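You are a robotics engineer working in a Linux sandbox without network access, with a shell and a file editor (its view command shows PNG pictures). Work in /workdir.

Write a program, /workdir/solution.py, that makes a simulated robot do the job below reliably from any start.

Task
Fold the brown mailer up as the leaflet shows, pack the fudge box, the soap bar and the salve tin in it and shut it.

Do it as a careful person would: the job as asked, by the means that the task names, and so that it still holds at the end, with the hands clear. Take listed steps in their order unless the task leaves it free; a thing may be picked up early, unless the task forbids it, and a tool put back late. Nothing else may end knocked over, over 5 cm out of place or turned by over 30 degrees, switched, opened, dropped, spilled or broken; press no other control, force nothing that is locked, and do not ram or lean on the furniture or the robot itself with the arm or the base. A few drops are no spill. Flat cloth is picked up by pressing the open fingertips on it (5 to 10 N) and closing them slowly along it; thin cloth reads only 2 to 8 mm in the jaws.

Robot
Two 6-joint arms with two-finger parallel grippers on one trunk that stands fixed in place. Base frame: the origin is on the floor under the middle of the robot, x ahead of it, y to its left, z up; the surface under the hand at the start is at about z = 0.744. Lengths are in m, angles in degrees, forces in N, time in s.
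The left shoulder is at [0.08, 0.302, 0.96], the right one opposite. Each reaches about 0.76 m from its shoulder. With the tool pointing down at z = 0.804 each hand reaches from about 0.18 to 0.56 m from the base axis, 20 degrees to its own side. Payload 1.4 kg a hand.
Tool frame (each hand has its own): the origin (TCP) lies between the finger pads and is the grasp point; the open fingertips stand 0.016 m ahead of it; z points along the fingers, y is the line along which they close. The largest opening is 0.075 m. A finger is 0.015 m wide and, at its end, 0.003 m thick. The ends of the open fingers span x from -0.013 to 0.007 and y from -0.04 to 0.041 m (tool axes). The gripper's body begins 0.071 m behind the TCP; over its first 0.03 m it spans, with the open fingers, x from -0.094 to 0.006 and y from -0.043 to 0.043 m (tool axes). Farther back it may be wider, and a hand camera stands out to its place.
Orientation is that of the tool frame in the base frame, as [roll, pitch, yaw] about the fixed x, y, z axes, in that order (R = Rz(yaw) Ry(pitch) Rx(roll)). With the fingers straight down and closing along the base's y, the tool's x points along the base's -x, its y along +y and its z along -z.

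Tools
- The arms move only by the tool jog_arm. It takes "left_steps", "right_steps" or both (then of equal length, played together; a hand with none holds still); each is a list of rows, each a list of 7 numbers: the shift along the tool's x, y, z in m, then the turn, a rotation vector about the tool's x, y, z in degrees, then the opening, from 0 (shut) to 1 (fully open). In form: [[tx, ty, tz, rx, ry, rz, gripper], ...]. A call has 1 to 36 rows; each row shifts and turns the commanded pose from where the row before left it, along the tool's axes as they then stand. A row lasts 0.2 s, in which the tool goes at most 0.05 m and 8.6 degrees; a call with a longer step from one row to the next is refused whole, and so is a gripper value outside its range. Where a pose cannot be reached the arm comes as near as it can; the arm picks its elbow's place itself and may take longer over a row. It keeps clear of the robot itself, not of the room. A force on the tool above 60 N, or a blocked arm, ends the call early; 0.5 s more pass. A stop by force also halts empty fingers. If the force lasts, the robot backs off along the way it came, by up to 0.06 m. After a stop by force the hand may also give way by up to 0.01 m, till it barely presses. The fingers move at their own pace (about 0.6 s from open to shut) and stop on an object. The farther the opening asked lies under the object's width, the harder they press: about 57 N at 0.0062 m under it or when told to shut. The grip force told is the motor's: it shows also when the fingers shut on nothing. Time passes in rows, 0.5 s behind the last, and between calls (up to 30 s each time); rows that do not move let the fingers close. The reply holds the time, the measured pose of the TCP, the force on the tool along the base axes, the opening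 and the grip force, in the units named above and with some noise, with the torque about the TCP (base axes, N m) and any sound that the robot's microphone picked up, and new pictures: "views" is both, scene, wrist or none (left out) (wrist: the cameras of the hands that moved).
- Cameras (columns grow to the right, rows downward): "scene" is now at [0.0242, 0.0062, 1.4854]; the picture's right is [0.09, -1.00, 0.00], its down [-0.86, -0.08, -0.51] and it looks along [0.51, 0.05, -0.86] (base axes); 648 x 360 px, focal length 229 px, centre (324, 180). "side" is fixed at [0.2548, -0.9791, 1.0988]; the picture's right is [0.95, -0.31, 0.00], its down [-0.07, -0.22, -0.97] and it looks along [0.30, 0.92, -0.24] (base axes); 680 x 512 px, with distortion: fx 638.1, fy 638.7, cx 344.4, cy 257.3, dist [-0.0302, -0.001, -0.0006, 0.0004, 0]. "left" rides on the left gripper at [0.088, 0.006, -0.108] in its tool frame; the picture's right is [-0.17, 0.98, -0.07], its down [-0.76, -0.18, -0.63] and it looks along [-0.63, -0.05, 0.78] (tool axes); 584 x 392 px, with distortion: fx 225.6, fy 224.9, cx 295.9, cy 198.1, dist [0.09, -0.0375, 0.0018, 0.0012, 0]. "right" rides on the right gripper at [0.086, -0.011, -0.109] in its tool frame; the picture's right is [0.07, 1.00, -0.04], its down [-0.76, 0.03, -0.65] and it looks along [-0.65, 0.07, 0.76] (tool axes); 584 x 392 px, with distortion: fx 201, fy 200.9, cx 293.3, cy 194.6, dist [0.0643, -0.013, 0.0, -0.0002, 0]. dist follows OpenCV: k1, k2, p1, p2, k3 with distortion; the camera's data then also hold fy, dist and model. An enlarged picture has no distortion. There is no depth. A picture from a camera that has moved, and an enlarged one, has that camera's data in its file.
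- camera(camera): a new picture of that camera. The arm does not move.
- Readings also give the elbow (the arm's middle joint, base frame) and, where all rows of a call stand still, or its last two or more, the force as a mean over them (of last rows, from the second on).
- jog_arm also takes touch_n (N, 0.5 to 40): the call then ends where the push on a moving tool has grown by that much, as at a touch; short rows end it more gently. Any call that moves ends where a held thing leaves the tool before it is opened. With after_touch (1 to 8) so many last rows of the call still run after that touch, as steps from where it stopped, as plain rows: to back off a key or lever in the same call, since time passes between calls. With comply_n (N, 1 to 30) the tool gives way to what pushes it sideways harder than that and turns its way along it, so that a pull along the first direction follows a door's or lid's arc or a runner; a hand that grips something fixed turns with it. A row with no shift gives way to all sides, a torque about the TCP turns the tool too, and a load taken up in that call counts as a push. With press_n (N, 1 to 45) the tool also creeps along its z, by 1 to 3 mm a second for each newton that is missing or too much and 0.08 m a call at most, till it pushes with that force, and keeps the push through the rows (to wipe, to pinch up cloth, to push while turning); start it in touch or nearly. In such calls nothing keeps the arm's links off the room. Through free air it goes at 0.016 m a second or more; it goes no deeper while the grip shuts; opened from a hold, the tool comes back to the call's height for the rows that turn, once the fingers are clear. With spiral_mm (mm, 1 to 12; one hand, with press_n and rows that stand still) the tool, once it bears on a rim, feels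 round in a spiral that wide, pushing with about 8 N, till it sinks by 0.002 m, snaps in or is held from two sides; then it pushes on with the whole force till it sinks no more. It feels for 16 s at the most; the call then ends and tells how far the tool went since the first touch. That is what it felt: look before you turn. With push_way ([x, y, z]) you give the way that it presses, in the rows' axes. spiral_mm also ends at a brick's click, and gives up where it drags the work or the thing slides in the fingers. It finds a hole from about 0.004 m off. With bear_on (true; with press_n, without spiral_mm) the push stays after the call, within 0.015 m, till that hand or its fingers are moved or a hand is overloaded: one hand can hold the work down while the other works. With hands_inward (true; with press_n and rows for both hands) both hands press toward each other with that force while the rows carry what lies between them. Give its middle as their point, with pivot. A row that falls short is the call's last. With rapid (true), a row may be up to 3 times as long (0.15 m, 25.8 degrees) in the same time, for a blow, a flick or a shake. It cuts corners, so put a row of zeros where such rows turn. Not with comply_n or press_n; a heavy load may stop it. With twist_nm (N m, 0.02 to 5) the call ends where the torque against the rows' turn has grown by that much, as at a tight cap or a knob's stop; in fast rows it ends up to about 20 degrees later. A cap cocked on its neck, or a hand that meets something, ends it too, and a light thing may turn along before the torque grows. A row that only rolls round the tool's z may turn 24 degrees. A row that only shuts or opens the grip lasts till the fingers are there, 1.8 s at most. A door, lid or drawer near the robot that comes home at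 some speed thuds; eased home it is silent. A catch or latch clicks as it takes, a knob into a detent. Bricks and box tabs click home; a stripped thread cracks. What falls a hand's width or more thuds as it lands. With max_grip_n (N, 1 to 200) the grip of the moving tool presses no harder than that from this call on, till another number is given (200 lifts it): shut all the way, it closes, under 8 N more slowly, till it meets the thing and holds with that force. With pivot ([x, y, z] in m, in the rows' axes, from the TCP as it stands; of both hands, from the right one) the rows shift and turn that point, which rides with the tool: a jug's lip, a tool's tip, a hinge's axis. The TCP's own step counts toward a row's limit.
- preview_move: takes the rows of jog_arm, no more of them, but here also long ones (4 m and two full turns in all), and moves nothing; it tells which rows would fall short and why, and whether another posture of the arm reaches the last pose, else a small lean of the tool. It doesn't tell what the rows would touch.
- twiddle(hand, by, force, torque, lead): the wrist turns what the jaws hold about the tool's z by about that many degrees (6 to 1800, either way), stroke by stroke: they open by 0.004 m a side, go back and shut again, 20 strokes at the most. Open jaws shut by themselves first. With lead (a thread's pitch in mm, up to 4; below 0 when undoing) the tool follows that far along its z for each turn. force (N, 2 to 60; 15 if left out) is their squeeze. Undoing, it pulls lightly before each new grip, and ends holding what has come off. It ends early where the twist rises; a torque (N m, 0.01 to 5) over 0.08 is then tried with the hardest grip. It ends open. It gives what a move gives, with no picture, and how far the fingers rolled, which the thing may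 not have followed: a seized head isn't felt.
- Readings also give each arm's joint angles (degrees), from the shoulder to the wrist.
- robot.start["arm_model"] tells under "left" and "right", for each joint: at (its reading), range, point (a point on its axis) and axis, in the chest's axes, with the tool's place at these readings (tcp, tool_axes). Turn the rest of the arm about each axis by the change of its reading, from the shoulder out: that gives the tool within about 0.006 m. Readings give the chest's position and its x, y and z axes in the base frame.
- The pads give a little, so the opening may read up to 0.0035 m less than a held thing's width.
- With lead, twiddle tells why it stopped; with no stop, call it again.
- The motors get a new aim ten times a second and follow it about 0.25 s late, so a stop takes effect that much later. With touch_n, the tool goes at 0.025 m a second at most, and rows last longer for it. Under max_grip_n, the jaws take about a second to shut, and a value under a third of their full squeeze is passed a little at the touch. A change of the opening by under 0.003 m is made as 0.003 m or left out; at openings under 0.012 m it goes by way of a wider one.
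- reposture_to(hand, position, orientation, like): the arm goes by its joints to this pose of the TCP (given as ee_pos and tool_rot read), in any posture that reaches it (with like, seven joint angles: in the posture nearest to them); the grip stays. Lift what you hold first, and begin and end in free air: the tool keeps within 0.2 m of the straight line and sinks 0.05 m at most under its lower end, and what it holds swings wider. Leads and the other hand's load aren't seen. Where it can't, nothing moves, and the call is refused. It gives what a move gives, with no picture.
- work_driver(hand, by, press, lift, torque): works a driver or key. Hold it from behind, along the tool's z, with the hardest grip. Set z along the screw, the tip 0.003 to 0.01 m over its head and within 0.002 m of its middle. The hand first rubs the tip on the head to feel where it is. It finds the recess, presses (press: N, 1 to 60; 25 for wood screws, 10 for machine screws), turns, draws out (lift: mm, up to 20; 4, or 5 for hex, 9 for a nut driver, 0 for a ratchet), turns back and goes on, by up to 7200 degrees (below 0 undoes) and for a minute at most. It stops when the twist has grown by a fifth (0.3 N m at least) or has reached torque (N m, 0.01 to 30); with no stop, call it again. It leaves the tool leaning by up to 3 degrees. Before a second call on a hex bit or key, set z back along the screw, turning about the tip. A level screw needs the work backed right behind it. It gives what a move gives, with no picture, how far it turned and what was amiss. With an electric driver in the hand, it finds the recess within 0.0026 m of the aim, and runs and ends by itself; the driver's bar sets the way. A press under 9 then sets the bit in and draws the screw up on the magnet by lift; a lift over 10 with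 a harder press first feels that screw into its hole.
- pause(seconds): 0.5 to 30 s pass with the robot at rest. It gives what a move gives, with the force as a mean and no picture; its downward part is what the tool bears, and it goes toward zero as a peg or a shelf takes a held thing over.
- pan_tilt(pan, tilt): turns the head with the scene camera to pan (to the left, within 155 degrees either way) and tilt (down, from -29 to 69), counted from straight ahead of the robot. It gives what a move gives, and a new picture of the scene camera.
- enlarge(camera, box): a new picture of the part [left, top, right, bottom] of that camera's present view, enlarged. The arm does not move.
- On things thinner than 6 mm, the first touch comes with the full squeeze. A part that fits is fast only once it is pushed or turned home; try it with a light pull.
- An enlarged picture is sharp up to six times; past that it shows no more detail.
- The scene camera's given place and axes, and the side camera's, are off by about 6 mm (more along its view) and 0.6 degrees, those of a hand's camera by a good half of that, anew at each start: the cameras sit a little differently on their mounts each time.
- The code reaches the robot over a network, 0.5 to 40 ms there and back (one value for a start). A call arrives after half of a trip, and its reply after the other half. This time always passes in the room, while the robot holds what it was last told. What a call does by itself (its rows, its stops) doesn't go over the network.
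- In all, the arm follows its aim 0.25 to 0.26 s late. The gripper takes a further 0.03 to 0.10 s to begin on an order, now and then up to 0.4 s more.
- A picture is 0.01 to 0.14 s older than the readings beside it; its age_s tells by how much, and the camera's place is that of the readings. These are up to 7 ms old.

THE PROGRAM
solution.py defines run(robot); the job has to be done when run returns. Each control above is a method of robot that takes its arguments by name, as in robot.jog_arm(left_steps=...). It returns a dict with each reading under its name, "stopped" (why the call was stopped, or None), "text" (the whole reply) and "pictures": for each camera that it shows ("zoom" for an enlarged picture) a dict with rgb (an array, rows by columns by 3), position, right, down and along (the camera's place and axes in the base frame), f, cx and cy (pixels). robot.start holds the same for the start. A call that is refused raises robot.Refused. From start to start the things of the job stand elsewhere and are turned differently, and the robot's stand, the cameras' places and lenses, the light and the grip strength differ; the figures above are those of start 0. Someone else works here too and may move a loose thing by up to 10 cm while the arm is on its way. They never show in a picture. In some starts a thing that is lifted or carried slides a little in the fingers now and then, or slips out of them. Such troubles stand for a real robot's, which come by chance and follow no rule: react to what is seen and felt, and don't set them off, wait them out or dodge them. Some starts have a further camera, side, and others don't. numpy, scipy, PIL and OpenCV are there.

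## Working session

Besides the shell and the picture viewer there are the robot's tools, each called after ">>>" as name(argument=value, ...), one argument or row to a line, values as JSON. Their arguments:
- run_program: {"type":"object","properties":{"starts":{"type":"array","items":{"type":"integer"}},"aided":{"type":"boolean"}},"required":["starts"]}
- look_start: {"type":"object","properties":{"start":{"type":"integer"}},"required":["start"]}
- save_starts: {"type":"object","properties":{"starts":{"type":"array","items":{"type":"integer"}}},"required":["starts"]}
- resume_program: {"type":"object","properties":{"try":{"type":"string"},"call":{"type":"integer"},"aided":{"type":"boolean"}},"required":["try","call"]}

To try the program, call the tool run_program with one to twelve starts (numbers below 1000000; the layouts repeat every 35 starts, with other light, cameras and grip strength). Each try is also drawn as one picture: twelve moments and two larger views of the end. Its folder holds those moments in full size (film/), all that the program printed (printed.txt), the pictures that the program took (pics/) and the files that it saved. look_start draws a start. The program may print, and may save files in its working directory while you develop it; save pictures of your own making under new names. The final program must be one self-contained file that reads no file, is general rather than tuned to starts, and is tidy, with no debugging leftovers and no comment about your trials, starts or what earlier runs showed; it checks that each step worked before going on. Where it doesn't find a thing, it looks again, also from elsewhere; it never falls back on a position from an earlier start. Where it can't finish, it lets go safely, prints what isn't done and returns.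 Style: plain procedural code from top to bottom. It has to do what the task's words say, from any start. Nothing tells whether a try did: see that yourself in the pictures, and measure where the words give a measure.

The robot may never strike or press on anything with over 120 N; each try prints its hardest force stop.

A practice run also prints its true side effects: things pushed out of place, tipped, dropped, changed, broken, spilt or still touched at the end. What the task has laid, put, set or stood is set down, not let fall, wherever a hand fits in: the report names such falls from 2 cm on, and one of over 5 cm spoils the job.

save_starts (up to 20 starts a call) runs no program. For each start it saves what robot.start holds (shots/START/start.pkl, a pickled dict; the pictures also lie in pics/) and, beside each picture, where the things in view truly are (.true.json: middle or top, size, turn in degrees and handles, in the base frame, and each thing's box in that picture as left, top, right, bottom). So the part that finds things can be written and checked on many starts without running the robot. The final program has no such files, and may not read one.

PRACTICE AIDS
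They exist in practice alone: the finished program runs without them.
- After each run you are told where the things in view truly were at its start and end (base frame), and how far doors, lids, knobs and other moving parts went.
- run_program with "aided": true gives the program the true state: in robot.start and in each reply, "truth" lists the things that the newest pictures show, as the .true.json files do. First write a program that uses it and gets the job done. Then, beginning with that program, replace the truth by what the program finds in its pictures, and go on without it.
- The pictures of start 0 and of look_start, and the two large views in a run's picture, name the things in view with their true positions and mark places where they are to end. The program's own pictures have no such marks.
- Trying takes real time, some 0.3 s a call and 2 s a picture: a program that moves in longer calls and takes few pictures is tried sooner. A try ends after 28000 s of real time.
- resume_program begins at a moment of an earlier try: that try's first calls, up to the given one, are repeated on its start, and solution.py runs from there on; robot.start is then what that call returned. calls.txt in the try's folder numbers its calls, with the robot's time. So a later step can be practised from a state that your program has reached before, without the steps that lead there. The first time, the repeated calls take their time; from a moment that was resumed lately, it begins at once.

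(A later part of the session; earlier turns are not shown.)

>>> run_program(
  starts=[246,247,248,249,250,251,252,253,254,255,273,279],
)

```text
start 246: the program ran to its end; ended at 868 s after 550 calls; force stops 0; side effects: none; picture: runs/192_start246/film.png
truly, at the start (base frame, m): brown mailer middle [0.45, 0.048, 0.748], turned -72.0 degrees; fudge box middle [0.423, 0.408, 0.757], turned -104.0 degrees; brown mailer inside top [0.454, 0.05, 0.749], turned -72.0 degrees; soap bar middle [0.419, -0.223, 0.756], turned -16.0 degrees; salve tin middle [0.624, 0.47, 0.757], turned -161.0 degrees; brown mailer left inner wall middle [0.386, 0.24, 0.748], turned to 0.0 degrees (shut 90.0, open 0.0); brown mailer left wall top middle [0.397, 0.207, 0.748], turned to 0.0 degrees (shut 90.0, open 0.0); brown mailer left front ear middle [0.326, 0.135, 0.748], turned to -0.0 degrees (shut 90.0, open 0.0); brown mailer left outer wall middle [0.409, 0.173, 0.748], turned to -0.0 degrees (shut 90.0, open 0.0); brown mailer left back ear middle [0.497, 0.192, 0.748], turned to 0.0 degrees (shut 90.0, open 0.0); brown mailer front wall middle [0.363, 0.02, 0.748], turned to 0.0 degrees (shut 90.0, open 0.0); brown mailer back wall middle [0.537, 0.077, 0.748], turned to -0.0 degrees (shut 90.0, open 0.0); brown mailer left lid wing middle [0.588, 0.211, 0.748], turned to 0.0 degrees (shut 90.0, open 0.0); brown mailer right front ear middle [0.402, -0.095, 0.748], turned to -0.0 degrees (shut 90.0, open 0.0); brown mailer right inner wall middle [0.513, -0.143, 0.748], turned to 0.0 degrees (shut 90.0, open 0.0); brown mailer lid middle [0.622, 0.106, 0.748], turned to -0.0 degrees (shut 90.0, open 0.0)
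truly, at the end (base frame, m): brown mailer middle [0.415, -0.008, 0.748], turned -90.0 degrees; fudge box middle [0.416, 0.045, 0.76], turned 180.0 degrees; brown mailer inside top [0.419, -0.008, 0.749], turned -90.0 degrees; soap bar middle [0.423, -0.064, 0.759], turned 1.0 degrees; salve tin middle [0.418, -0.004, 0.76], turned -162.0 degrees
truly, parts that move: brown mailer left inner wall turns from 90 (shut) to 0 (open) degrees: 0 at the start, 0 to 110.8 on the way, 85.6 at the end; brown mailer left wall top turns from 90 (shut) to 0 (open) degrees: 0 at the start, 0 to 98.7 on the way, 93.7 at the end; brown mailer left front ear turns from 90 (shut) to 0 (open) degrees: -0 at the start, -75.4 to 157.9 on the way, 89.6 at the end; brown mailer left outer wall turns from 90 (shut) to 0 (open) degrees: -0 at the start, -0.1 to 90.4 on the way, 89.6 at the end; brown mailer left back ear turns from 90 (shut) to 0 (open) degrees: 0 at the start, -72.9 to 152.5 on the way, 89.5 at the end; brown mailer front wall turns from 90 (shut) to 0 (open) degrees: 0 at the start, 0 to 160.4 on the way, 89.2 at the end; brown mailer back wall turns from 90 (shut) to 0 (open) degrees: -0 at the start, -0 to 160.8 on the way, 91.2 at the end; brown mailer left lid wing turns from 90 (shut) to 0 (open) degrees: 0 at the start, 0 to 159.7 on the way, 91.8 at the end

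start 247: the program ran to its end; ended at 843 s after 540 calls; force stops 0; side effects: none; picture: runs/192_start247/film.png
truly, at the start (base frame, m): brown mailer middle [0.411, 0.211, 0.751], turned -48.0 degrees; fudge box middle [0.379, 0.506, 0.759], turned -49.0 degrees; brown mailer inside top [0.414, 0.214, 0.753], turned -48.0 degrees; soap bar middle [0.653, 0.499, 0.759], turned 147.0 degrees; salve tin middle [0.404, -0.213, 0.758], turned -163.0 degrees; brown mailer front wall middle [0.343, 0.15, 0.751], turned to 0.0 degrees (shut 90.0, open 0.0); brown mailer left wall top middle [0.3, 0.336, 0.751], turned to -0.0 degrees (shut 90.0, open 0.0); brown mailer left outer wall middle [0.324, 0.309, 0.751], turned to -0.0 degrees (shut 90.0, open 0.0); brown mailer left inner wall middle [0.276, 0.362, 0.751], turned to 0.0 degrees (shut 90.0, open 0.0); brown mailer right front ear middle [0.425, 0.061, 0.751], turned to -0.0 degrees (shut 90.0, open 0.0); brown mailer left front ear middle [0.263, 0.241, 0.751], turned to -0.0 degrees (shut 90.0, open 0.0); brown mailer left back ear middle [0.397, 0.362, 0.751], turned to 0.0 degrees (shut 90.0, open 0.0); brown mailer right outer wall middle [0.498, 0.114, 0.751], turned to -0.0 degrees (shut 90.0, open 0.0); brown mailer back wall middle [0.479, 0.272, 0.751], turned to -0.0 degrees (shut 90.0, open 0.0); brown mailer left lid wing middle [0.473, 0.416, 0.751], turned to 0.0 degrees (shut 90.0, open 0.0); brown mailer right wall top middle [0.522, 0.087, 0.751], turned to 0.0 degrees (shut 90.0, open 0.0)
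truly, at the end (base frame, m): brown mailer middle [0.416, -0.002, 0.751], turned -90.0 degrees; fudge box middle [0.419, 0.054, 0.762], turned -1.0 degrees; brown mailer inside top [0.42, -0.002, 0.753], turned -90.0 degrees; soap bar middle [0.423, -0.061, 0.762], turned -177.0 degrees; salve tin middle [0.421, -0.003, 0.761], turned -155.0 degrees
truly, parts that move: brown mailer front wall turns from 90 (shut) to 0 (open) degrees: 0 at the start, 0 to 160.7 on the way, 89.3 at the end; brown mailer left wall top turns from 90 (shut) to 0 (open) degrees: -0 at the start, -0 to 98.2 on the way, 93.7 at the end; brown mailer left outer wall turns from 90 (shut) to 0 (open) degrees: -0 at the start, -0 to 90.4 on the way, 89.6 at the end; brown mailer left inner wall turns from 90 (shut) to 0 (open) degrees: 0 at the start, 0 to 119.5 on the way, 85.6 at the end; brown mailer right front ear turns from 90 (shut) to 0 (open) degrees: -0 at the start, -76.3 to 162.1 on the way, 89.5 at the end; brown mailer left front ear turns from 90 (shut) to 0 (open) degrees: -0 at the start, -76.3 to 157 on the way, 89.5 at the end; brown mailer left back ear turns from 90 (shut) to 0 (open) degrees: 0 at the start, -36.6 to 153.7 on the way, 89.5 at the end; brown mailer right outer wall turns from 90 (shut) to 0 (open) degrees: -0 at the start, -0 to 90.4 on the way, 89.6 at the end

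start 248: the program ran to its end; ended at 943 s after 596 calls; force stops 0; side effects: none; picture: runs/192_start248/film.png
truly, at the start (base frame, m): brown mailer middle [0.461, 0.042, 0.746], turned -37.0 degrees; fudge box middle [0.306, 0.292, 0.754], turned -124.0 degrees; brown mailer inside top [0.463, 0.045, 0.748], turned -37.0 degrees; soap bar middle [0.461, -0.218, 0.754], turned 106.0 degrees; salve tin middle [0.421, 0.283, 0.755], turned 140.0 degrees; brown mailer left inner wall middle [0.299, 0.162, 0.746], turned to 0.0 degrees (shut 90.0, open 0.0); brown mailer left wall top middle [0.327, 0.141, 0.746], turned to 0.0 degrees (shut 90.0, open 0.0); brown mailer left back ear middle [0.417, 0.186, 0.746], turned to 0.0 degrees (shut 90.0, open 0.0); brown mailer left outer wall middle [0.356, 0.12, 0.746], turned to -0.0 degrees (shut 90.0, open 0.0); brown mailer left lid wing middle [0.48, 0.254, 0.746], turned to 0.0 degrees (shut 90.0, open 0.0); brown mailer left front ear middle [0.31, 0.042, 0.746], turned to -0.0 degrees (shut 90.0, open 0.0); brown mailer back wall middle [0.516, 0.115, 0.746], turned to -0.0 degrees (shut 90.0, open 0.0); brown mailer lid middle [0.569, 0.187, 0.746], turned to -0.0 degrees (shut 90.0, open 0.0); brown mailer front wall middle [0.406, -0.032, 0.746], turned to 0.0 degrees (shut 90.0, open 0.0); brown mailer tuck flap middle [0.621, 0.257, 0.746], turned to -0.0 degrees (shut 90.0, open 0.0); brown mailer right back ear middle [0.612, 0.042, 0.746], turned to 0.0 degrees (shut 90.0, open 0.0)
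truly, at the end (base frame, m): brown mailer middle [0.421, -0.003, 0.746], turned -90.0 degrees; fudge box middle [0.425, 0.053, 0.757], turned 180.0 degrees; brown mailer inside top [0.425, -0.003, 0.748], turned -90.0 degrees; soap bar middle [0.426, -0.06, 0.757], turned -179.0 degrees; salve tin middle [0.429, -0.004, 0.758], turned 136.0 degrees
truly, parts that move: brown mailer left inner wall turns from 90 (shut) to 0 (open) degrees: 0 at the start, 0 to 99.9 on the way, 88.5 at the end; brown mailer left wall top turns from 90 (shut) to 0 (open) degrees: 0 at the start, 0 to 98.6 on the way, 90.9 at the end; brown mailer left back ear turns from 90 (shut) to 0 (open) degrees: 0 at the start, -47.2 to 151.5 on the way, 89.5 at the end; brown mailer left outer wall turns from 90 (shut) to 0 (open) degrees: -0 at the start, -0 to 90.4 on the way, 89.6 at the end; brown mailer left lid wing turns from 90 (shut) to 0 (open) degrees: 0 at the start, 0 to 157 on the way, 90 at the end; brown mailer left front ear turns from 90 (shut) to 0 (open) degrees: -0 at the start, -75.4 to 159.1 on the way, 89.6 at the end; brown mailer back wall turns from 90 (shut) to 0 (open) degrees: -0 at the start, -0 to 154.6 on the way, 91.1 at the end; brown mailer lid turns from 90 (shut) to 0 (open) degrees: -0 at the start, -4.3 to 91.2 on the way, 91.2 at the end

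start 249: the program ran to its end; ended at 965 s after 607 calls; force stops 0; side effects: none; picture: runs/192_start249/film.png
truly, at the start (base frame, m): brown mailer middle [0.371, 0.101, 0.733], turned -93.0 degrees; fudge box middle [0.513, 0.285, 0.741], turned -41.0 degrees; brown mailer inside top [0.375, 0.101, 0.735], turned -93.0 degrees; soap bar middle [0.264, 0.426, 0.742], turned 140.0 degrees; salve tin middle [0.27, -0.361, 0.741], turned 163.0 degrees; brown mailer right front ear middle [0.273, -0.015, 0.733], turned to -0.0 degrees (shut 90.0, open 0.0); brown mailer left front ear middle [0.288, 0.227, 0.733], turned to -0.0 degrees (shut 90.0, open 0.0); brown mailer right outer wall middle [0.363, -0.03, 0.733], turned to -0.0 degrees (shut 90.0, open 0.0); brown mailer left outer wall middle [0.378, 0.232, 0.733], turned to -0.0 degrees (shut 90.0, open 0.0); brown mailer right wall top middle [0.361, -0.066, 0.733], turned to 0.0 degrees (shut 90.0, open 0.0); brown mailer left wall top middle [0.381, 0.268, 0.733], turned to 0.0 degrees (shut 90.0, open 0.0); brown mailer left inner wall middle [0.383, 0.303, 0.733], turned to 0.0 degrees (shut 90.0, open 0.0); brown mailer right inner wall middle [0.359, -0.101, 0.733], turned to 0.0 degrees (shut 90.0, open 0.0); brown mailer front wall middle [0.28, 0.106, 0.733], turned to 0.0 degrees (shut 90.0, open 0.0); brown mailer left back ear middle [0.468, 0.217, 0.733], turned to 0.0 degrees (shut 90.0, open 0.0); brown mailer right back ear middle [0.454, -0.025, 0.733], turned to 0.0 degrees (shut 90.0, open 0.0)
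truly, at the end (base frame, m): brown mailer middle [0.411, 0.0, 0.733], turned -90.0 degrees; fudge box middle [0.415, 0.058, 0.744], turned -1.0 degrees; brown mailer inside top [0.415, 0.0, 0.735], turned -90.0 degrees; soap bar middle [0.415, -0.059, 0.745], turned 1.0 degrees; salve tin middle [0.416, 0.001, 0.744], turned -107.0 degrees
truly, parts that move: brown mailer right front ear turns from 90 (shut) to 0 (open) degrees: -0 at the start, -74.8 to 154.6 on the way, 89.5 at the end; brown mailer left front ear turns from 90 (shut) to 0 (open) degrees: -0 at the start, -74.8 to 154.7 on the way, 89.5 at the end; brown mailer right outer wall turns from 90 (shut) to 0 (open) degrees: -0 at the start, -0 to 90.4 on the way, 89.6 at the end; brown mailer left outer wall turns from 90 (shut) to 0 (open) degrees: -0 at the start, -0 to 90.4 on the way, 89.6 at the end; brown mailer right wall top turns from 90 (shut) to 0 (open) degrees: 0 at the start, -0.4 to 94.1 on the way, 92.3 at the end; brown mailer left wall top turns from 90 (shut) to 0 (open) degrees: 0 at the start, 0 to 94.1 on the way, 92.2 at the end; brown mailer left inner wall turns from 90 (shut) to 0 (open) degrees: 0 at the start, 0 to 119.5 on the way, 87.2 at the end; brown mailer right inner wall turns from 90 (shut) to 0 (open) degrees: 0 at the start, 0 to 119.4 on the way, 87.1 at the end

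start 250: the program ran to its end; ended at 903 s after 599 calls; force stops 0; side effects: none; picture: runs/192_start250/film.png
truly, at the start (base frame, m): brown mailer middle [0.406, -0.059, 0.741], turned 144.0 degrees; fudge box middle [0.447, 0.377, 0.75], turned 34.0 degrees; brown mailer inside top [0.404, -0.062, 0.743], turned 144.0 degrees; soap bar middle [0.28, 0.287, 0.75], turned 15.0 degrees; salve tin middle [0.315, -0.46, 0.749], turned 4.0 degrees; brown mailer left lid wing middle [0.39, -0.272, 0.741], turned to 0.0 degrees (shut 90.0, open 0.0); brown mailer left back ear middle [0.452, -0.203, 0.741], turned to 0.0 degrees (shut 90.0, open 0.0); brown mailer back wall middle [0.353, -0.133, 0.741], turned to -0.0 degrees (shut 90.0, open 0.0); brown mailer lid middle [0.3, -0.206, 0.741], turned to -0.0 degrees (shut 90.0, open 0.0); brown mailer right front ear middle [0.36, 0.085, 0.741], turned to -0.0 degrees (shut 90.0, open 0.0); brown mailer left outer wall middle [0.513, -0.135, 0.741], turned to -0.0 degrees (shut 90.0, open 0.0); brown mailer tuck flap middle [0.25, -0.276, 0.741], turned to -0.0 degrees (shut 90.0, open 0.0); brown mailer left wall top middle [0.542, -0.156, 0.741], turned to 0.0 degrees (shut 90.0, open 0.0); brown mailer right inner wall middle [0.242, 0.059, 0.741], turned to 0.0 degrees (shut 90.0, open 0.0); brown mailer right wall top middle [0.271, 0.038, 0.741], turned to 0.0 degrees (shut 90.0, open 0.0); brown mailer right outer wall middle [0.3, 0.017, 0.741], turned to -0.0 degrees (shut 90.0, open 0.0)
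truly, at the end (base frame, m): brown mailer middle [0.415, 0.008, 0.741], turned -89.0 degrees; fudge box middle [0.421, 0.07, 0.753], turned 1.0 degrees; brown mailer inside top [0.419, 0.009, 0.743], turned -89.0 degrees; soap bar middle [0.423, -0.048, 0.753], turned 2.0 degrees; salve tin middle [0.419, 0.015, 0.752], turned 101.0 degrees
truly, parts that move: brown mailer left lid wing turns from 90 (shut) to 0 (open) degrees: 0 at the start, 0 to 155.7 on the way, 89.4 at the end; brown mailer left back ear turns from 90 (shut) to 0 (open) degrees: 0 at the start, -31.8 to 152.8 on the way, 89.5 at the end; brown mailer back wall turns from 90 (shut) to 0 (open) degrees: -0 at the start, -0 to 150.7 on the way, 91.1 at the end; brown mailer lid turns from 90 (shut) to 0 (open) degrees: -0 at the start, -1.1 to 91.2 on the way, 91.2 at the end; brown mailer right front ear turns from 90 (shut) to 0 (open) degrees: -0 at the start, -75.7 to 162.4 on the way, 89.5 at the end; brown mailer left outer wall turns from 90 (shut) to 0 (open) degrees: -0 at the start, -0 to 90.4 on the way, 89.6 at the end; brown mailer tuck flap turns from 90 (shut) to 0 (open) degrees: -0 at the start, -0.1 to 111.4 on the way, 88.4 at the end; brown mailer left wall top turns from 90 (shut) to 0 (open) degrees: 0 at the start, 0 to 98.2 on the way, 89.3 at the end

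start 251: the program ran to its end; ended at 936 s after 592 calls; force stops 0; side effects: none; picture: runs/192_start251/film.png
truly, at the start (base frame, m): brown mailer middle [0.397, 0.009, 0.734], turned -66.0 degrees; fudge box middle [0.573, 0.34, 0.743], turned 180.0 degrees; brown mailer inside top [0.4, 0.011, 0.736], turned -66.0 degrees; soap bar middle [0.447, 0.308, 0.743], turned 122.0 degrees; salve tin middle [0.372, -0.271, 0.742], turned -60.0 degrees; brown mailer left inner wall middle [0.314, 0.194, 0.734], turned to 0.0 degrees (shut 90.0, open 0.0); brown mailer front wall middle [0.313, -0.028, 0.734], turned to 0.0 degrees (shut 90.0, open 0.0); brown mailer left wall top middle [0.328, 0.161, 0.734], turned to 0.0 degrees (shut 90.0, open 0.0); brown mailer left outer wall middle [0.343, 0.129, 0.734], turned to -0.0 degrees (shut 90.0, open 0.0); brown mailer left back ear middle [0.429, 0.157, 0.734], turned to 0.0 degrees (shut 90.0, open 0.0); brown mailer right front ear middle [0.364, -0.138, 0.734], turned to -0.0 degrees (shut 90.0, open 0.0); brown mailer left front ear middle [0.265, 0.083, 0.734], turned to -0.0 degrees (shut 90.0, open 0.0); brown mailer left lid wing middle [0.517, 0.185, 0.734], turned to 0.0 degrees (shut 90.0, open 0.0); brown mailer right outer wall middle [0.45, -0.11, 0.734], turned to -0.0 degrees (shut 90.0, open 0.0); brown mailer right wall top middle [0.465, -0.143, 0.734], turned to 0.0 degrees (shut 90.0, open 0.0); brown mailer back wall middle [0.48, 0.047, 0.734], turned to -0.0 degrees (shut 90.0, open 0.0)
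truly, at the end (base frame, m): brown mailer middle [0.417, 0.004, 0.734], turned -90.0 degrees; fudge box middle [0.417, 0.061, 0.746], turned 179.0 degrees; brown mailer inside top [0.421, 0.005, 0.736], turned -90.0 degrees; soap bar middle [0.421, -0.052, 0.746], turned -180.0 degrees; salve tin middle [0.422, 0.006, 0.745], turned 22.0 degrees
truly, parts that move: brown mailer left inner wall turns from 90 (shut) to 0 (open) degrees: 0 at the start, 0 to 110.2 on the way, 87.4 at the end; brown mailer front wall turns from 90 (shut) to 0 (open) degrees: 0 at the start, 0 to 160.3 on the way, 89.2 at the end; brown mailer left wall top turns from 90 (shut) to 0 (open) degrees: 0 at the start, 0 to 98.8 on the way, 92 at the end; brown mailer left outer wall turns from 90 (shut) to 0 (open) degrees: -0 at the start, -0 to 90.4 on the way, 89.6 at the end; brown mailer left back ear turns from 90 (shut) to 0 (open) degrees: 0 at the start, -69.1 to 151.8 on the way, 89.5 at the end; brown mailer right front ear turns from 90 (shut) to 0 (open) degrees: -0 at the start, -75.4 to 156.1 on the way, 89.5 at the end; brown mailer left front ear turns from 90 (shut) to 0 (open) degrees: -0 at the start, -75.4 to 157.4 on the way, 89.5 at the end; brown mailer left lid wing turns from 90 (shut) to 0 (open) degrees: 0 at the start, 0 to 158.9 on the way, 91.3 at the end

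start 252: the program ran to its end; ended at 975 s after 617 calls; force stops 0; side effects: none; picture: runs/192_start252/film.png
truly, at the start (base frame, m): brown mailer middle [0.43, -0.096, 0.749], turned 6.0 degrees; fudge box middle [0.646, 0.25, 0.758], turned -128.0 degrees; brown mailer inside top [0.429, -0.092, 0.751], turned 6.0 degrees; soap bar middle [0.499, 0.264, 0.758], turned -7.0 degrees; salve tin middle [0.378, -0.332, 0.757], turned 83.0 degrees; brown mailer left outer wall middle [0.3, -0.11, 0.749], turned to -0.0 degrees (shut 90.0, open 0.0); brown mailer left wall top middle [0.264, -0.114, 0.749], turned to 0.0 degrees (shut 90.0, open 0.0); brown mailer left front ear middle [0.319, -0.199, 0.749], turned to -0.0 degrees (shut 90.0, open 0.0); brown mailer left inner wall middle [0.229, -0.118, 0.749], turned to 0.0 degrees (shut 90.0, open 0.0); brown mailer left back ear middle [0.299, -0.02, 0.749], turned to 0.0 degrees (shut 90.0, open 0.0); brown mailer front wall middle [0.44, -0.186, 0.749], turned to 0.0 degrees (shut 90.0, open 0.0); brown mailer back wall middle [0.42, -0.005, 0.749], turned to -0.0 degrees (shut 90.0, open 0.0); brown mailer left lid wing middle [0.299, 0.073, 0.749], turned to 0.0 degrees (shut 90.0, open 0.0); brown mailer lid middle [0.41, 0.085, 0.749], turned to -0.0 degrees (shut 90.0, open 0.0); brown mailer right front ear middle [0.56, -0.172, 0.749], turned to -0.0 degrees (shut 90.0, open 0.0); brown mailer right outer wall middle [0.56, -0.081, 0.749], turned to -0.0 degrees (shut 90.0, open 0.0)
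truly, at the end (base frame, m): brown mailer middle [0.418, 0.001, 0.749], turned -90.0 degrees; fudge box middle [0.418, 0.057, 0.761], turned 177.0 degrees; brown mailer inside top [0.422, 0.001, 0.751], turned -90.0 degrees; soap bar middle [0.418, -0.052, 0.761], turned -3.0 degrees; salve tin middle [0.422, 0.003, 0.76], turned 38.0 degrees
truly, parts that move: brown mailer left outer wall turns from 90 (shut) to 0 (open) degrees: -0 at the start, -0 to 90.4 on the way, 89.6 at the end; brown mailer left wall top turns from 90 (shut) to 0 (open) degrees: 0 at the start, 0 to 98.4 on the way, 89.3 at the end; brown mailer left front ear turns from 90 (shut) to 0 (open) degrees: -0 at the start, -74.9 to 157.5 on the way, 89.5 at the end; brown mailer left inner wall turns from 90 (shut) to 0 (open) degrees: 0 at the start, 0 to 112.1 on the way, 90.1 at the end; brown mailer left back ear turns from 90 (shut) to 0 (open) degrees: 0 at the start, -72.2 to 150.8 on the way, 89.5 at the end; brown mailer front wall turns from 90 (shut) to 0 (open) degrees: 0 at the start, 0 to 160.2 on the way, 89.2 at the end; brown mailer back wall turns from 90 (shut) to 0 (open) degrees: -0 at the start, -0 to 160.6 on the way, 91.1 at the end; brown mailer left lid wing turns from 90 (shut) to 0 (open) degrees: 0 at the start, 0 to 157.3 on the way, 90.4 at the end

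start 253: the program ran to its end; ended at 890 s after 591 calls; force stops 0; side effects: none; picture: runs/192_start253/film.png
truly, at the start (base frame, m): brown mailer middle [0.368, 0.042, 0.74], turned 1.0 degrees; fudge box middle [0.269, 0.498, 0.75], turned 164.0 degrees; brown mailer inside top [0.368, 0.046, 0.742], turned 1.0 degrees; soap bar middle [0.511, 0.309, 0.749], turned 45.0 degrees; salve tin middle [0.492, -0.259, 0.748], turned 139.0 degrees; brown mailer tuck flap middle [0.363, 0.31, 0.74], turned to -0.0 degrees (shut 90.0, open 0.0); brown mailer lid middle [0.364, 0.223, 0.74], turned to -0.0 degrees (shut 90.0, open 0.0); brown mailer left front ear middle [0.248, -0.05, 0.74], turned to -0.0 degrees (shut 90.0, open 0.0); brown mailer left lid wing middle [0.253, 0.222, 0.74], turned to 0.0 degrees (shut 90.0, open 0.0); brown mailer right lid wing middle [0.476, 0.226, 0.74], turned to 0.0 degrees (shut 90.0, open 0.0); brown mailer front wall middle [0.369, -0.049, 0.74], turned to 0.0 degrees (shut 90.0, open 0.0); brown mailer left outer wall middle [0.237, 0.04, 0.74], turned to -0.0 degrees (shut 90.0, open 0.0); brown mailer left wall top middle [0.201, 0.039, 0.74], turned to -0.0 degrees (shut 90.0, open 0.0); brown mailer left inner wall middle [0.166, 0.038, 0.74], turned to -0.0 degrees (shut 90.0, open 0.0); brown mailer back wall middle [0.366, 0.134, 0.74], turned to -0.0 degrees (shut 90.0, open 0.0); brown mailer left back ear middle [0.245, 0.13, 0.74], turned to 0.0 degrees (shut 90.0, open 0.0)
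truly, at the end (base frame, m): brown mailer middle [0.407, -0.008, 0.74], turned -90.0 degrees; fudge box middle [0.406, 0.048, 0.753], turned -5.0 degrees; brown mailer inside top [0.411, -0.008, 0.742], turned -90.0 degrees; soap bar middle [0.409, -0.065, 0.752], turned 0.0 degrees; salve tin middle [0.412, -0.007, 0.751], turned 132.0 degrees
truly, parts that move: brown mailer tuck flap turns from 90 (shut) to 0 (open) degrees: -0 at the start, -0 to 115.2 on the way, 88.5 at the end; brown mailer lid turns from 90 (shut) to 0 (open) degrees: -0 at the start, -15.8 to 91.2 on the way, 91.1 at the end; brown mailer left front ear turns from 90 (shut) to 0 (open) degrees: -0 at the start, -75.7 to 157.1 on the way, 89.5 at the end; brown mailer left lid wing turns from 90 (shut) to 0 (open) degrees: 0 at the start, 0 to 157 on the way, 90.3 at the end; brown mailer right lid wing turns from 90 (shut) to 0 (open) degrees: 0 at the start, 0 to 158.7 on the way, 91.2 at the end; brown mailer front wall turns from 90 (shut) to 0 (open) degrees: 0 at the start, 0 to 160.5 on the way, 89.2 at the end; brown mailer left outer wall turns from 90 (shut) to 0 (open) degrees: -0 at the start, -0 to 90.4 on the way, 89.6 at the end; brown mailer left wall top turns from 90 (shut) to 0 (open) degrees: -0 at the start, -0 to 90.8 on the way, 87.8 at the end

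start 254: the program ran to its end; ended at 1045 s after 672 calls; force stops 0; side effects: none; picture: runs/192_start254/film.png
truly, at the start (base frame, m): brown mailer middle [0.514, 0.026, 0.75], turned 158.0 degrees; fudge box middle [0.43, 0.39, 0.759], turned 112.0 degrees; brown mailer inside top [0.512, 0.022, 0.752], turned 158.0 degrees; soap bar middle [0.44, 0.298, 0.759], turned -143.0 degrees; salve tin middle [0.505, -0.401, 0.759], turned -76.0 degrees; brown mailer right lid wing middle [0.343, -0.101, 0.75], turned to 0.0 degrees (shut 90.0, open 0.0); brown mailer right back ear middle [0.367, -0.012, 0.75], turned to 0.0 degrees (shut 90.0, open 0.0); brown mailer right inner wall middle [0.326, 0.101, 0.75], turned to 0.0 degrees (shut 90.0, open 0.0); brown mailer right front ear middle [0.435, 0.155, 0.75], turned to -0.0 degrees (shut 90.0, open 0.0); brown mailer lid middle [0.446, -0.142, 0.75], turned to -0.0 degrees (shut 90.0, open 0.0); brown mailer right wall top middle [0.359, 0.088, 0.75], turned to 0.0 degrees (shut 90.0, open 0.0); brown mailer tuck flap middle [0.414, -0.222, 0.75], turned to -0.0 degrees (shut 90.0, open 0.0); brown mailer right outer wall middle [0.392, 0.075, 0.75], turned to -0.0 degrees (shut 90.0, open 0.0); brown mailer back wall middle [0.479, -0.059, 0.75], turned to -0.0 degrees (shut 90.0, open 0.0); brown mailer left lid wing middle [0.549, -0.184, 0.75], turned to 0.0 degrees (shut 90.0, open 0.0); brown mailer front wall middle [0.548, 0.111, 0.75], turned to 0.0 degrees (shut 90.0, open 0.0)
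truly, at the end (base frame, m): brown mailer middle [0.41, 0.001, 0.75], turned -90.0 degrees; fudge box middle [0.413, 0.058, 0.762], turned 180.0 degrees; brown mailer inside top [0.414, 0.001, 0.752], turned -90.0 degrees; soap bar middle [0.418, -0.059, 0.762], turned -180.0 degrees; salve tin middle [0.416, 0.002, 0.762], turned -75.0 degrees
truly, parts that move: brown mailer right lid wing turns from 90 (shut) to 0 (open) degrees: 0 at the start, 0 to 156.8 on the way, 90 at the end; brown mailer right back ear turns from 90 (shut) to 0 (open) degrees: 0 at the start, -75.4 to 151.1 on the way, 89.5 at the end; brown mailer right inner wall turns from 90 (shut) to 0 (open) degrees: 0 at the start, 0 to 120.4 on the way, 87.3 at the end; brown mailer right front ear turns from 90 (shut) to 0 (open) degrees: -0 at the start, -75.6 to 154.2 on the way, 89.5 at the end; brown mailer lid turns from 90 (shut) to 0 (open) degrees: -0 at the start, -16.8 to 91.1 on the way, 91.1 at the end; brown mailer right wall top turns from 90 (shut) to 0 (open) degrees: 0 at the start, -0.5 to 94.1 on the way, 92.1 at the end; brown mailer tuck flap turns from 90 (shut) to 0 (open) degrees: -0 at the start, -0 to 118.3 on the way, 88.5 at the end; brown mailer right outer wall turns from 90 (shut) to 0 (open) degrees: -0 at the start, -0 to 90.4 on the way, 89.6 at the end

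start 255: the program ran to its end; ended at 938 s after 583 calls; force stops 0; side effects: none; picture: runs/192_start255/film.png
truly, at the start (base frame, m): brown mailer middle [0.33, -0.006, 0.735], turned -120.0 degrees; fudge box middle [0.667, 0.114, 0.743], turned 141.0 degrees; brown mailer inside top [0.334, -0.008, 0.737], turned -120.0 degrees; soap bar middle [0.417, 0.366, 0.743], turned 162.0 degrees; salve tin middle [0.387, -0.34, 0.744], turned -169.0 degrees; brown mailer left front ear middle [0.312, 0.144, 0.735], turned to -0.0 degrees (shut 90.0, open 0.0); brown mailer front wall middle [0.251, 0.039, 0.735], turned to 0.0 degrees (shut 90.0, open 0.0); brown mailer right outer wall middle [0.266, -0.12, 0.735], turned to -0.0 degrees (shut 90.0, open 0.0); brown mailer right back ear middle [0.349, -0.156, 0.735], turned to 0.0 degrees (shut 90.0, open 0.0); brown mailer right wall top middle [0.248, -0.151, 0.735], turned to 0.0 degrees (shut 90.0, open 0.0); brown mailer right inner wall middle [0.231, -0.182, 0.735], turned to 0.0 degrees (shut 90.0, open 0.0); brown mailer left outer wall middle [0.395, 0.108, 0.735], turned to -0.0 degrees (shut 90.0, open 0.0); brown mailer left wall top middle [0.413, 0.139, 0.735], turned to 0.0 degrees (shut 90.0, open 0.0); brown mailer right front ear middle [0.192, -0.067, 0.735], turned to -0.0 degrees (shut 90.0, open 0.0); brown mailer right lid wing middle [0.434, -0.192, 0.735], turned to 0.0 degrees (shut 90.0, open 0.0); brown mailer back wall middle [0.41, -0.051, 0.735], turned to -0.0 degrees (shut 90.0, open 0.0)
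truly, at the end (base frame, m): brown mailer middle [0.402, -0.003, 0.735], turned -90.0 degrees; fudge box middle [0.408, 0.055, 0.746], turned 179.0 degrees; brown mailer inside top [0.406, -0.003, 0.737], turned -90.0 degrees; soap bar middle [0.409, -0.059, 0.746], turned 180.0 degrees; salve tin middle [0.406, 0.0, 0.747], turned 153.0 degrees
truly, parts that move: brown mailer left front ear turns from 90 (shut) to 0 (open) degrees: -0 at the start, -73.9 to 159.4 on the way, 89.6 at the end; brown mailer front wall turns from 90 (shut) to 0 (open) degrees: 0 at the start, 0 to 159.9 on the way, 89.2 at the end; brown mailer right outer wall turns from 90 (shut) to 0 (open) degrees: -0 at the start, -0 to 90.4 on the way, 89.6 at the end; brown mailer right back ear turns from 90 (shut) to 0 (open) degrees: 0 at the start, -66.8 to 154.1 on the way, 89.5 at the end; brown mailer right wall top turns from 90 (shut) to 0 (open) degrees: 0 at the start, -0.4 to 98.3 on the way, 90.8 at the end; brown mailer right inner wall turns from 90 (shut) to 0 (open) degrees: 0 at the start, 0 to 110.2 on the way, 88.5 at the end; brown mailer left outer wall turns from 90 (shut) to 0 (open) degrees: -0 at the start, -0 to 90.4 on the way, 89.6 at the end; brown mailer left wall top turns from 90 (shut) to 0 (open) degrees: 0 at the start, 0 to 98.6 on the way, 90.4 at the end

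start 273: the program ran to its end; ended at 1059 s after 682 calls; force stops 0; side effects: none; picture: runs/192_start273/film.png
truly, at the start (base frame, m): brown mailer middle [0.455, -0.214, 0.734], turned 149.0 degrees; fudge box middle [0.44, 0.283, 0.743], turned 81.0 degrees; brown mailer inside top [0.453, -0.218, 0.736], turned 149.0 degrees; soap bar middle [0.551, 0.169, 0.742], turned 69.0 degrees; salve tin middle [0.472, -0.636, 0.742], turned -151.0 degrees; brown mailer right back ear middle [0.305, -0.228, 0.734], turned to -0.0 degrees (shut 90.0, open 0.0); brown mailer right lid wing middle [0.266, -0.311, 0.734], turned to 0.0 degrees (shut 90.0, open 0.0); brown mailer right outer wall middle [0.344, -0.146, 0.734], turned to -0.0 degrees (shut 90.0, open 0.0); brown mailer back wall middle [0.408, -0.292, 0.734], turned to -0.0 degrees (shut 90.0, open 0.0); brown mailer right wall top middle [0.313, -0.127, 0.734], turned to -0.0 degrees (shut 90.0, open 0.0); brown mailer lid middle [0.361, -0.369, 0.734], turned to -0.0 degrees (shut 90.0, open 0.0); brown mailer right inner wall middle [0.283, -0.109, 0.734], turned to -0.0 degrees (shut 90.0, open 0.0); brown mailer right front ear middle [0.399, -0.074, 0.734], turned to -0.0 degrees (shut 90.0, open 0.0); brown mailer tuck flap middle [0.316, -0.443, 0.734], turned to -0.0 degrees (shut 90.0, open 0.0); brown mailer front wall middle [0.503, -0.136, 0.734], turned to 0.0 degrees (shut 90.0, open 0.0); brown mailer left back ear middle [0.512, -0.354, 0.734], turned to 0.0 degrees (shut 90.0, open 0.0)
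truly, at the end (base frame, m): brown mailer middle [0.409, 0.001, 0.734], turned -89.0 degrees; fudge box middle [0.407, 0.059, 0.746], turned 1.0 degrees; brown mailer inside top [0.413, 0.001, 0.736], turned -89.0 degrees; soap bar middle [0.411, -0.056, 0.745], turned 1.0 degrees; salve tin middle [0.402, 0.001, 0.745], turned -148.0 degrees
truly, parts that move: brown mailer right back ear turns from 90 (shut) to 0 (open) degrees: -0 at the start, -73.8 to 148.4 on the way, 89.5 at the end; brown mailer right lid wing turns from 90 (shut) to 0 (open) degrees: 0 at the start, 0 to 157.3 on the way, 90.1 at the end; brown mailer right outer wall turns from 90 (shut) to 0 (open) degrees: -0 at the start, -0.1 to 90.4 on the way, 89.6 at the end; brown mailer back wall turns from 90 (shut) to 0 (open) degrees: -0 at the start, -0 to 161 on the way, 91.2 at the end; brown mailer right wall top turns from 90 (shut) to 0 (open) degrees: -0 at the start, -0.5 to 98.6 on the way, 90.9 at the end; brown mailer lid turns from 90 (shut) to 0 (open) degrees: -0 at the start, -15.8 to 91.2 on the way, 91.1 at the end; brown mailer right inner wall turns from 90 (shut) to 0 (open) degrees: -0 at the start, -0 to 109.9 on the way, 88.5 at the end; brown mailer right front ear turns from 90 (shut) to 0 (open) degrees: -0 at the start, -73.8 to 156.1 on the way, 89.5 at the end

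start 279: the program ran to its end; ended at 979 s after 615 calls; force stops 0; side effects: none; picture: runs/192_start279/film.png
truly, at the start (base frame, m): brown mailer middle [0.324, -0.068, 0.745], turned -114.0 degrees; fudge box middle [0.53, 0.135, 0.754], turned 119.0 degrees; brown mailer inside top [0.327, -0.069, 0.747], turned -114.0 degrees; soap bar middle [0.232, 0.282, 0.754], turned 13.0 degrees; salve tin middle [0.334, -0.379, 0.754], turned 82.0 degrees; brown mailer left front ear middle [0.291, 0.08, 0.745], turned to -0.0 degrees (shut 90.0, open 0.0); brown mailer left outer wall middle [0.377, 0.052, 0.745], turned to -0.0 degrees (shut 90.0, open 0.0); brown mailer right outer wall middle [0.27, -0.187, 0.745], turned to -0.0 degrees (shut 90.0, open 0.0); brown mailer left wall top middle [0.392, 0.085, 0.745], turned to 0.0 degrees (shut 90.0, open 0.0); brown mailer left inner wall middle [0.406, 0.117, 0.745], turned to 0.0 degrees (shut 90.0, open 0.0); brown mailer right back ear middle [0.356, -0.215, 0.745], turned to 0.0 degrees (shut 90.0, open 0.0); brown mailer back wall middle [0.407, -0.105, 0.745], turned to -0.0 degrees (shut 90.0, open 0.0); brown mailer right wall top middle [0.255, -0.22, 0.745], turned to 0.0 degrees (shut 90.0, open 0.0); brown mailer right front ear middle [0.192, -0.142, 0.745], turned to -0.0 degrees (shut 90.0, open 0.0); brown mailer front wall middle [0.24, -0.03, 0.745], turned to 0.0 degrees (shut 90.0, open 0.0); brown mailer right inner wall middle [0.241, -0.252, 0.745], turned to 0.0 degrees (shut 90.0, open 0.0)
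truly, at the end (base frame, m): brown mailer middle [0.411, 0.0, 0.745], turned -90.0 degrees; fudge box middle [0.415, 0.056, 0.757], turned 180.0 degrees; brown mailer inside top [0.415, 0.0, 0.747], turned -90.0 degrees; soap bar middle [0.418, -0.055, 0.757], turned 1.0 degrees; salve tin middle [0.416, 0.001, 0.757], turned 170.0 degrees
truly, parts that move: brown mailer left front ear turns from 90 (shut) to 0 (open) degrees: -0 at the start, -74.5 to 163.2 on the way, 89.8 at the end; brown mailer left outer wall turns from 90 (shut) to 0 (open) degrees: -0 at the start, -0 to 90.4 on the way, 89.6 at the end; brown mailer right outer wall turns from 90 (shut) to 0 (open) degrees: -0 at the start, -0 to 90.4 on the way, 89.6 at the end; brown mailer left wall top turns from 90 (shut) to 0 (open) degrees: 0 at the start, 0 to 98.5 on the way, 93.4 at the end; brown mailer left inner wall turns from 90 (shut) to 0 (open) degrees: 0 at the start, 0 to 115.3 on the way, 85.9 at the end; brown mailer right back ear turns from 90 (shut) to 0 (open) degrees: 0 at the start, -76.5 to 153.9 on the way, 89.5 at the end; brown mailer back wall turns from 90 (shut) to 0 (open) degrees: -0 at the start, -0 to 162 on the way, 91.1 at the end; brown mailer right wall top turns from 90 (shut) to 0 (open) degrees: 0 at the start, -0.4 to 98.5 on the way, 93.2 at the end
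```

```bash
cd /workdir && for d in runs/192_*; do echo "== $d: $(cat $d/printed.txt | tr '\n' '|' | cut -c1-400)"; done; cat dev/ends.py; python3 dev/ends.py 192; ls runs/192_start246 runs/192_start246/film
```

```text
== runs/192_start246: 
== runs/192_start247: 
== runs/192_start248: 
== runs/192_start249: 
== runs/192_start250: 
== runs/192_start251: 
== runs/192_start252: 
== runs/192_start253: 
== runs/192_start254: 
== runs/192_start255: 
== runs/192_start273: 
== runs/192_start279: 
import cv2,glob,sys,numpy as np
ims=[]
for d in sorted(glob.glob(f'/workdir/runs/{sys.argv[1]}_*')):
    im=cv2.imread(sorted(glob.glob(d+'/pics/*_right.png'),key=lambda f:int(f.split('/')[-1].split('_')[0]))[-1])[20:330,130:470].copy()
    cv2.putText(im,d.split('start')[1],(5,22),0,0.7,(255,255,255),2); ims.append(im)
ims+=[0*ims[0]]*(-len(ims)%4)
cv2.imwrite('/workdir/pics/m.png',np.vstack([np.hstack(ims[i:i+4]) for i in range(0,len(ims),4)]))
runs/192_start246:
calls.txt
film
film.png
pics
printed.txt
solution.py

runs/192_start246/film:
00_0s.png
01_69s.png
02_137s.png
03_286s.png
04_376s.png
05_457s.png
06_574s.png
07_666s.png
08_692s.png
09_739s.png
10_791s.png
11_868s.png
```

View /workdir/pics/m.png

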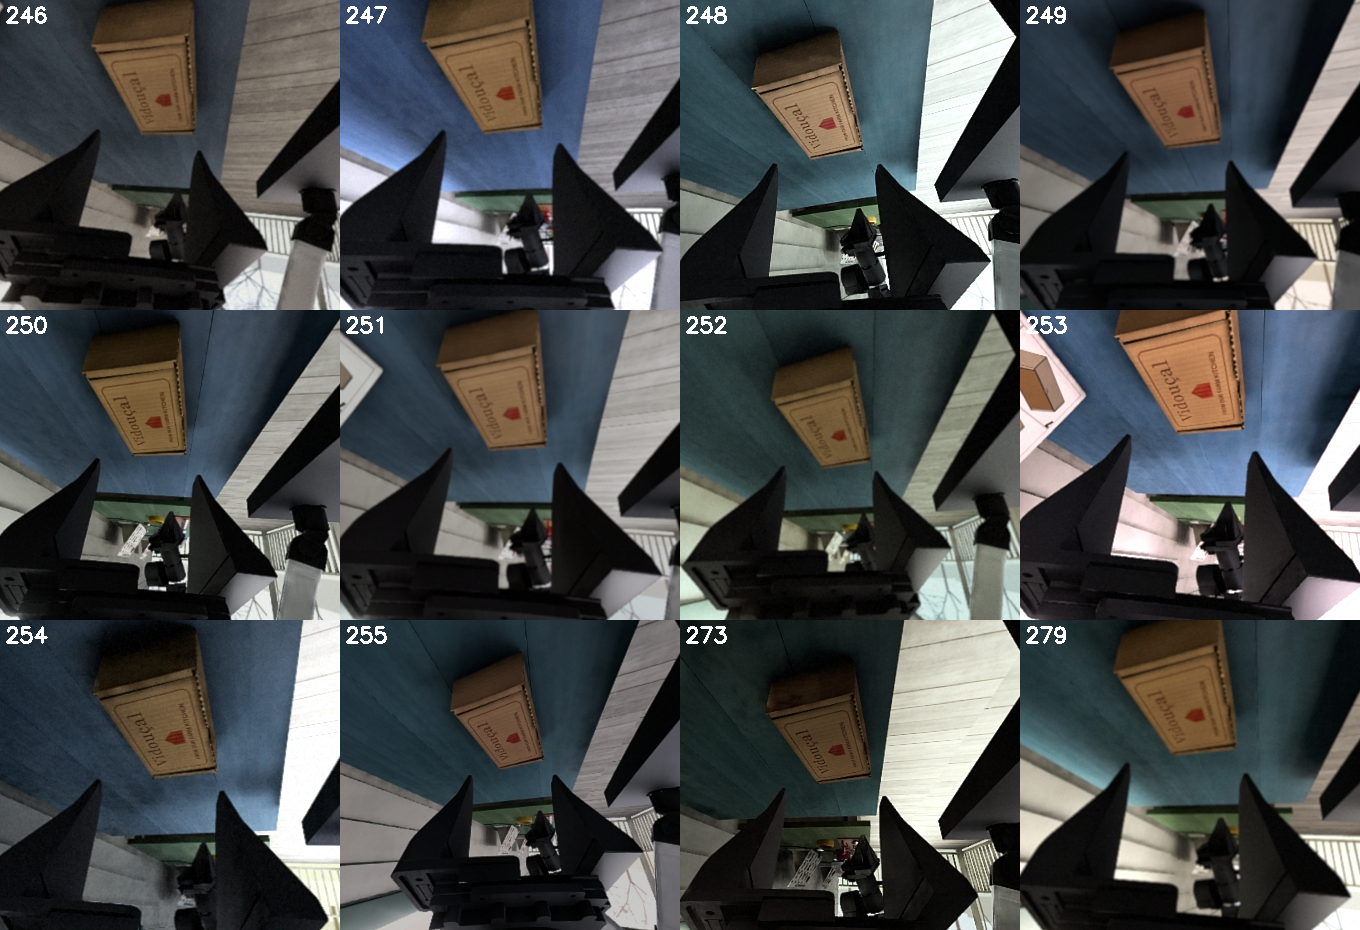

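```bash
cd /workdir && cp solution.py best.py; head -5 runs/192_start273/calls.txt | cut -c1-250; echo ...; cat runs/192_*/calls.txt | sed -E 's/[-0-9.]+/N/g' | cut -c1-160 | sort | uniq -c | sort -rn | head -30; sed -n '/^def run/,$p' solution.py
```

```text
1 0.8 s reposture_to
2 1.5 s reposture_to
3 3.3 s jog_arm
4 4.4 s pan_tilt
5 4.8 s enlarge
...
   5310 N N s jog_arm
   1026 N N s camera
    760 N N s enlarge
     98 N N s preview_move
     38 N N s reposture_to
     12 N N s pan_tilt
def run(robot):
    take_over(robot)
    done, setbacks = 0, 0
    while done < len(STEPS) and setbacks < 3:
        try:
            if setbacks and done > 2:
                observe(dict(state['folds']))
            STEPS[done][0]()
            done, setbacks = done + 1, 0
        except Exception as trouble:
            print(f'Trouble in {STEPS[done][1]}: {trouble}')
            setbacks += 1
            try:
                retreat()
            except Exception as trouble:
                print(f'Trouble in drawing back: {trouble}')
    if done < len(STEPS):
        print('Not done: ' + ', '.join(words for _, words in STEPS[done:]) + '.')
```

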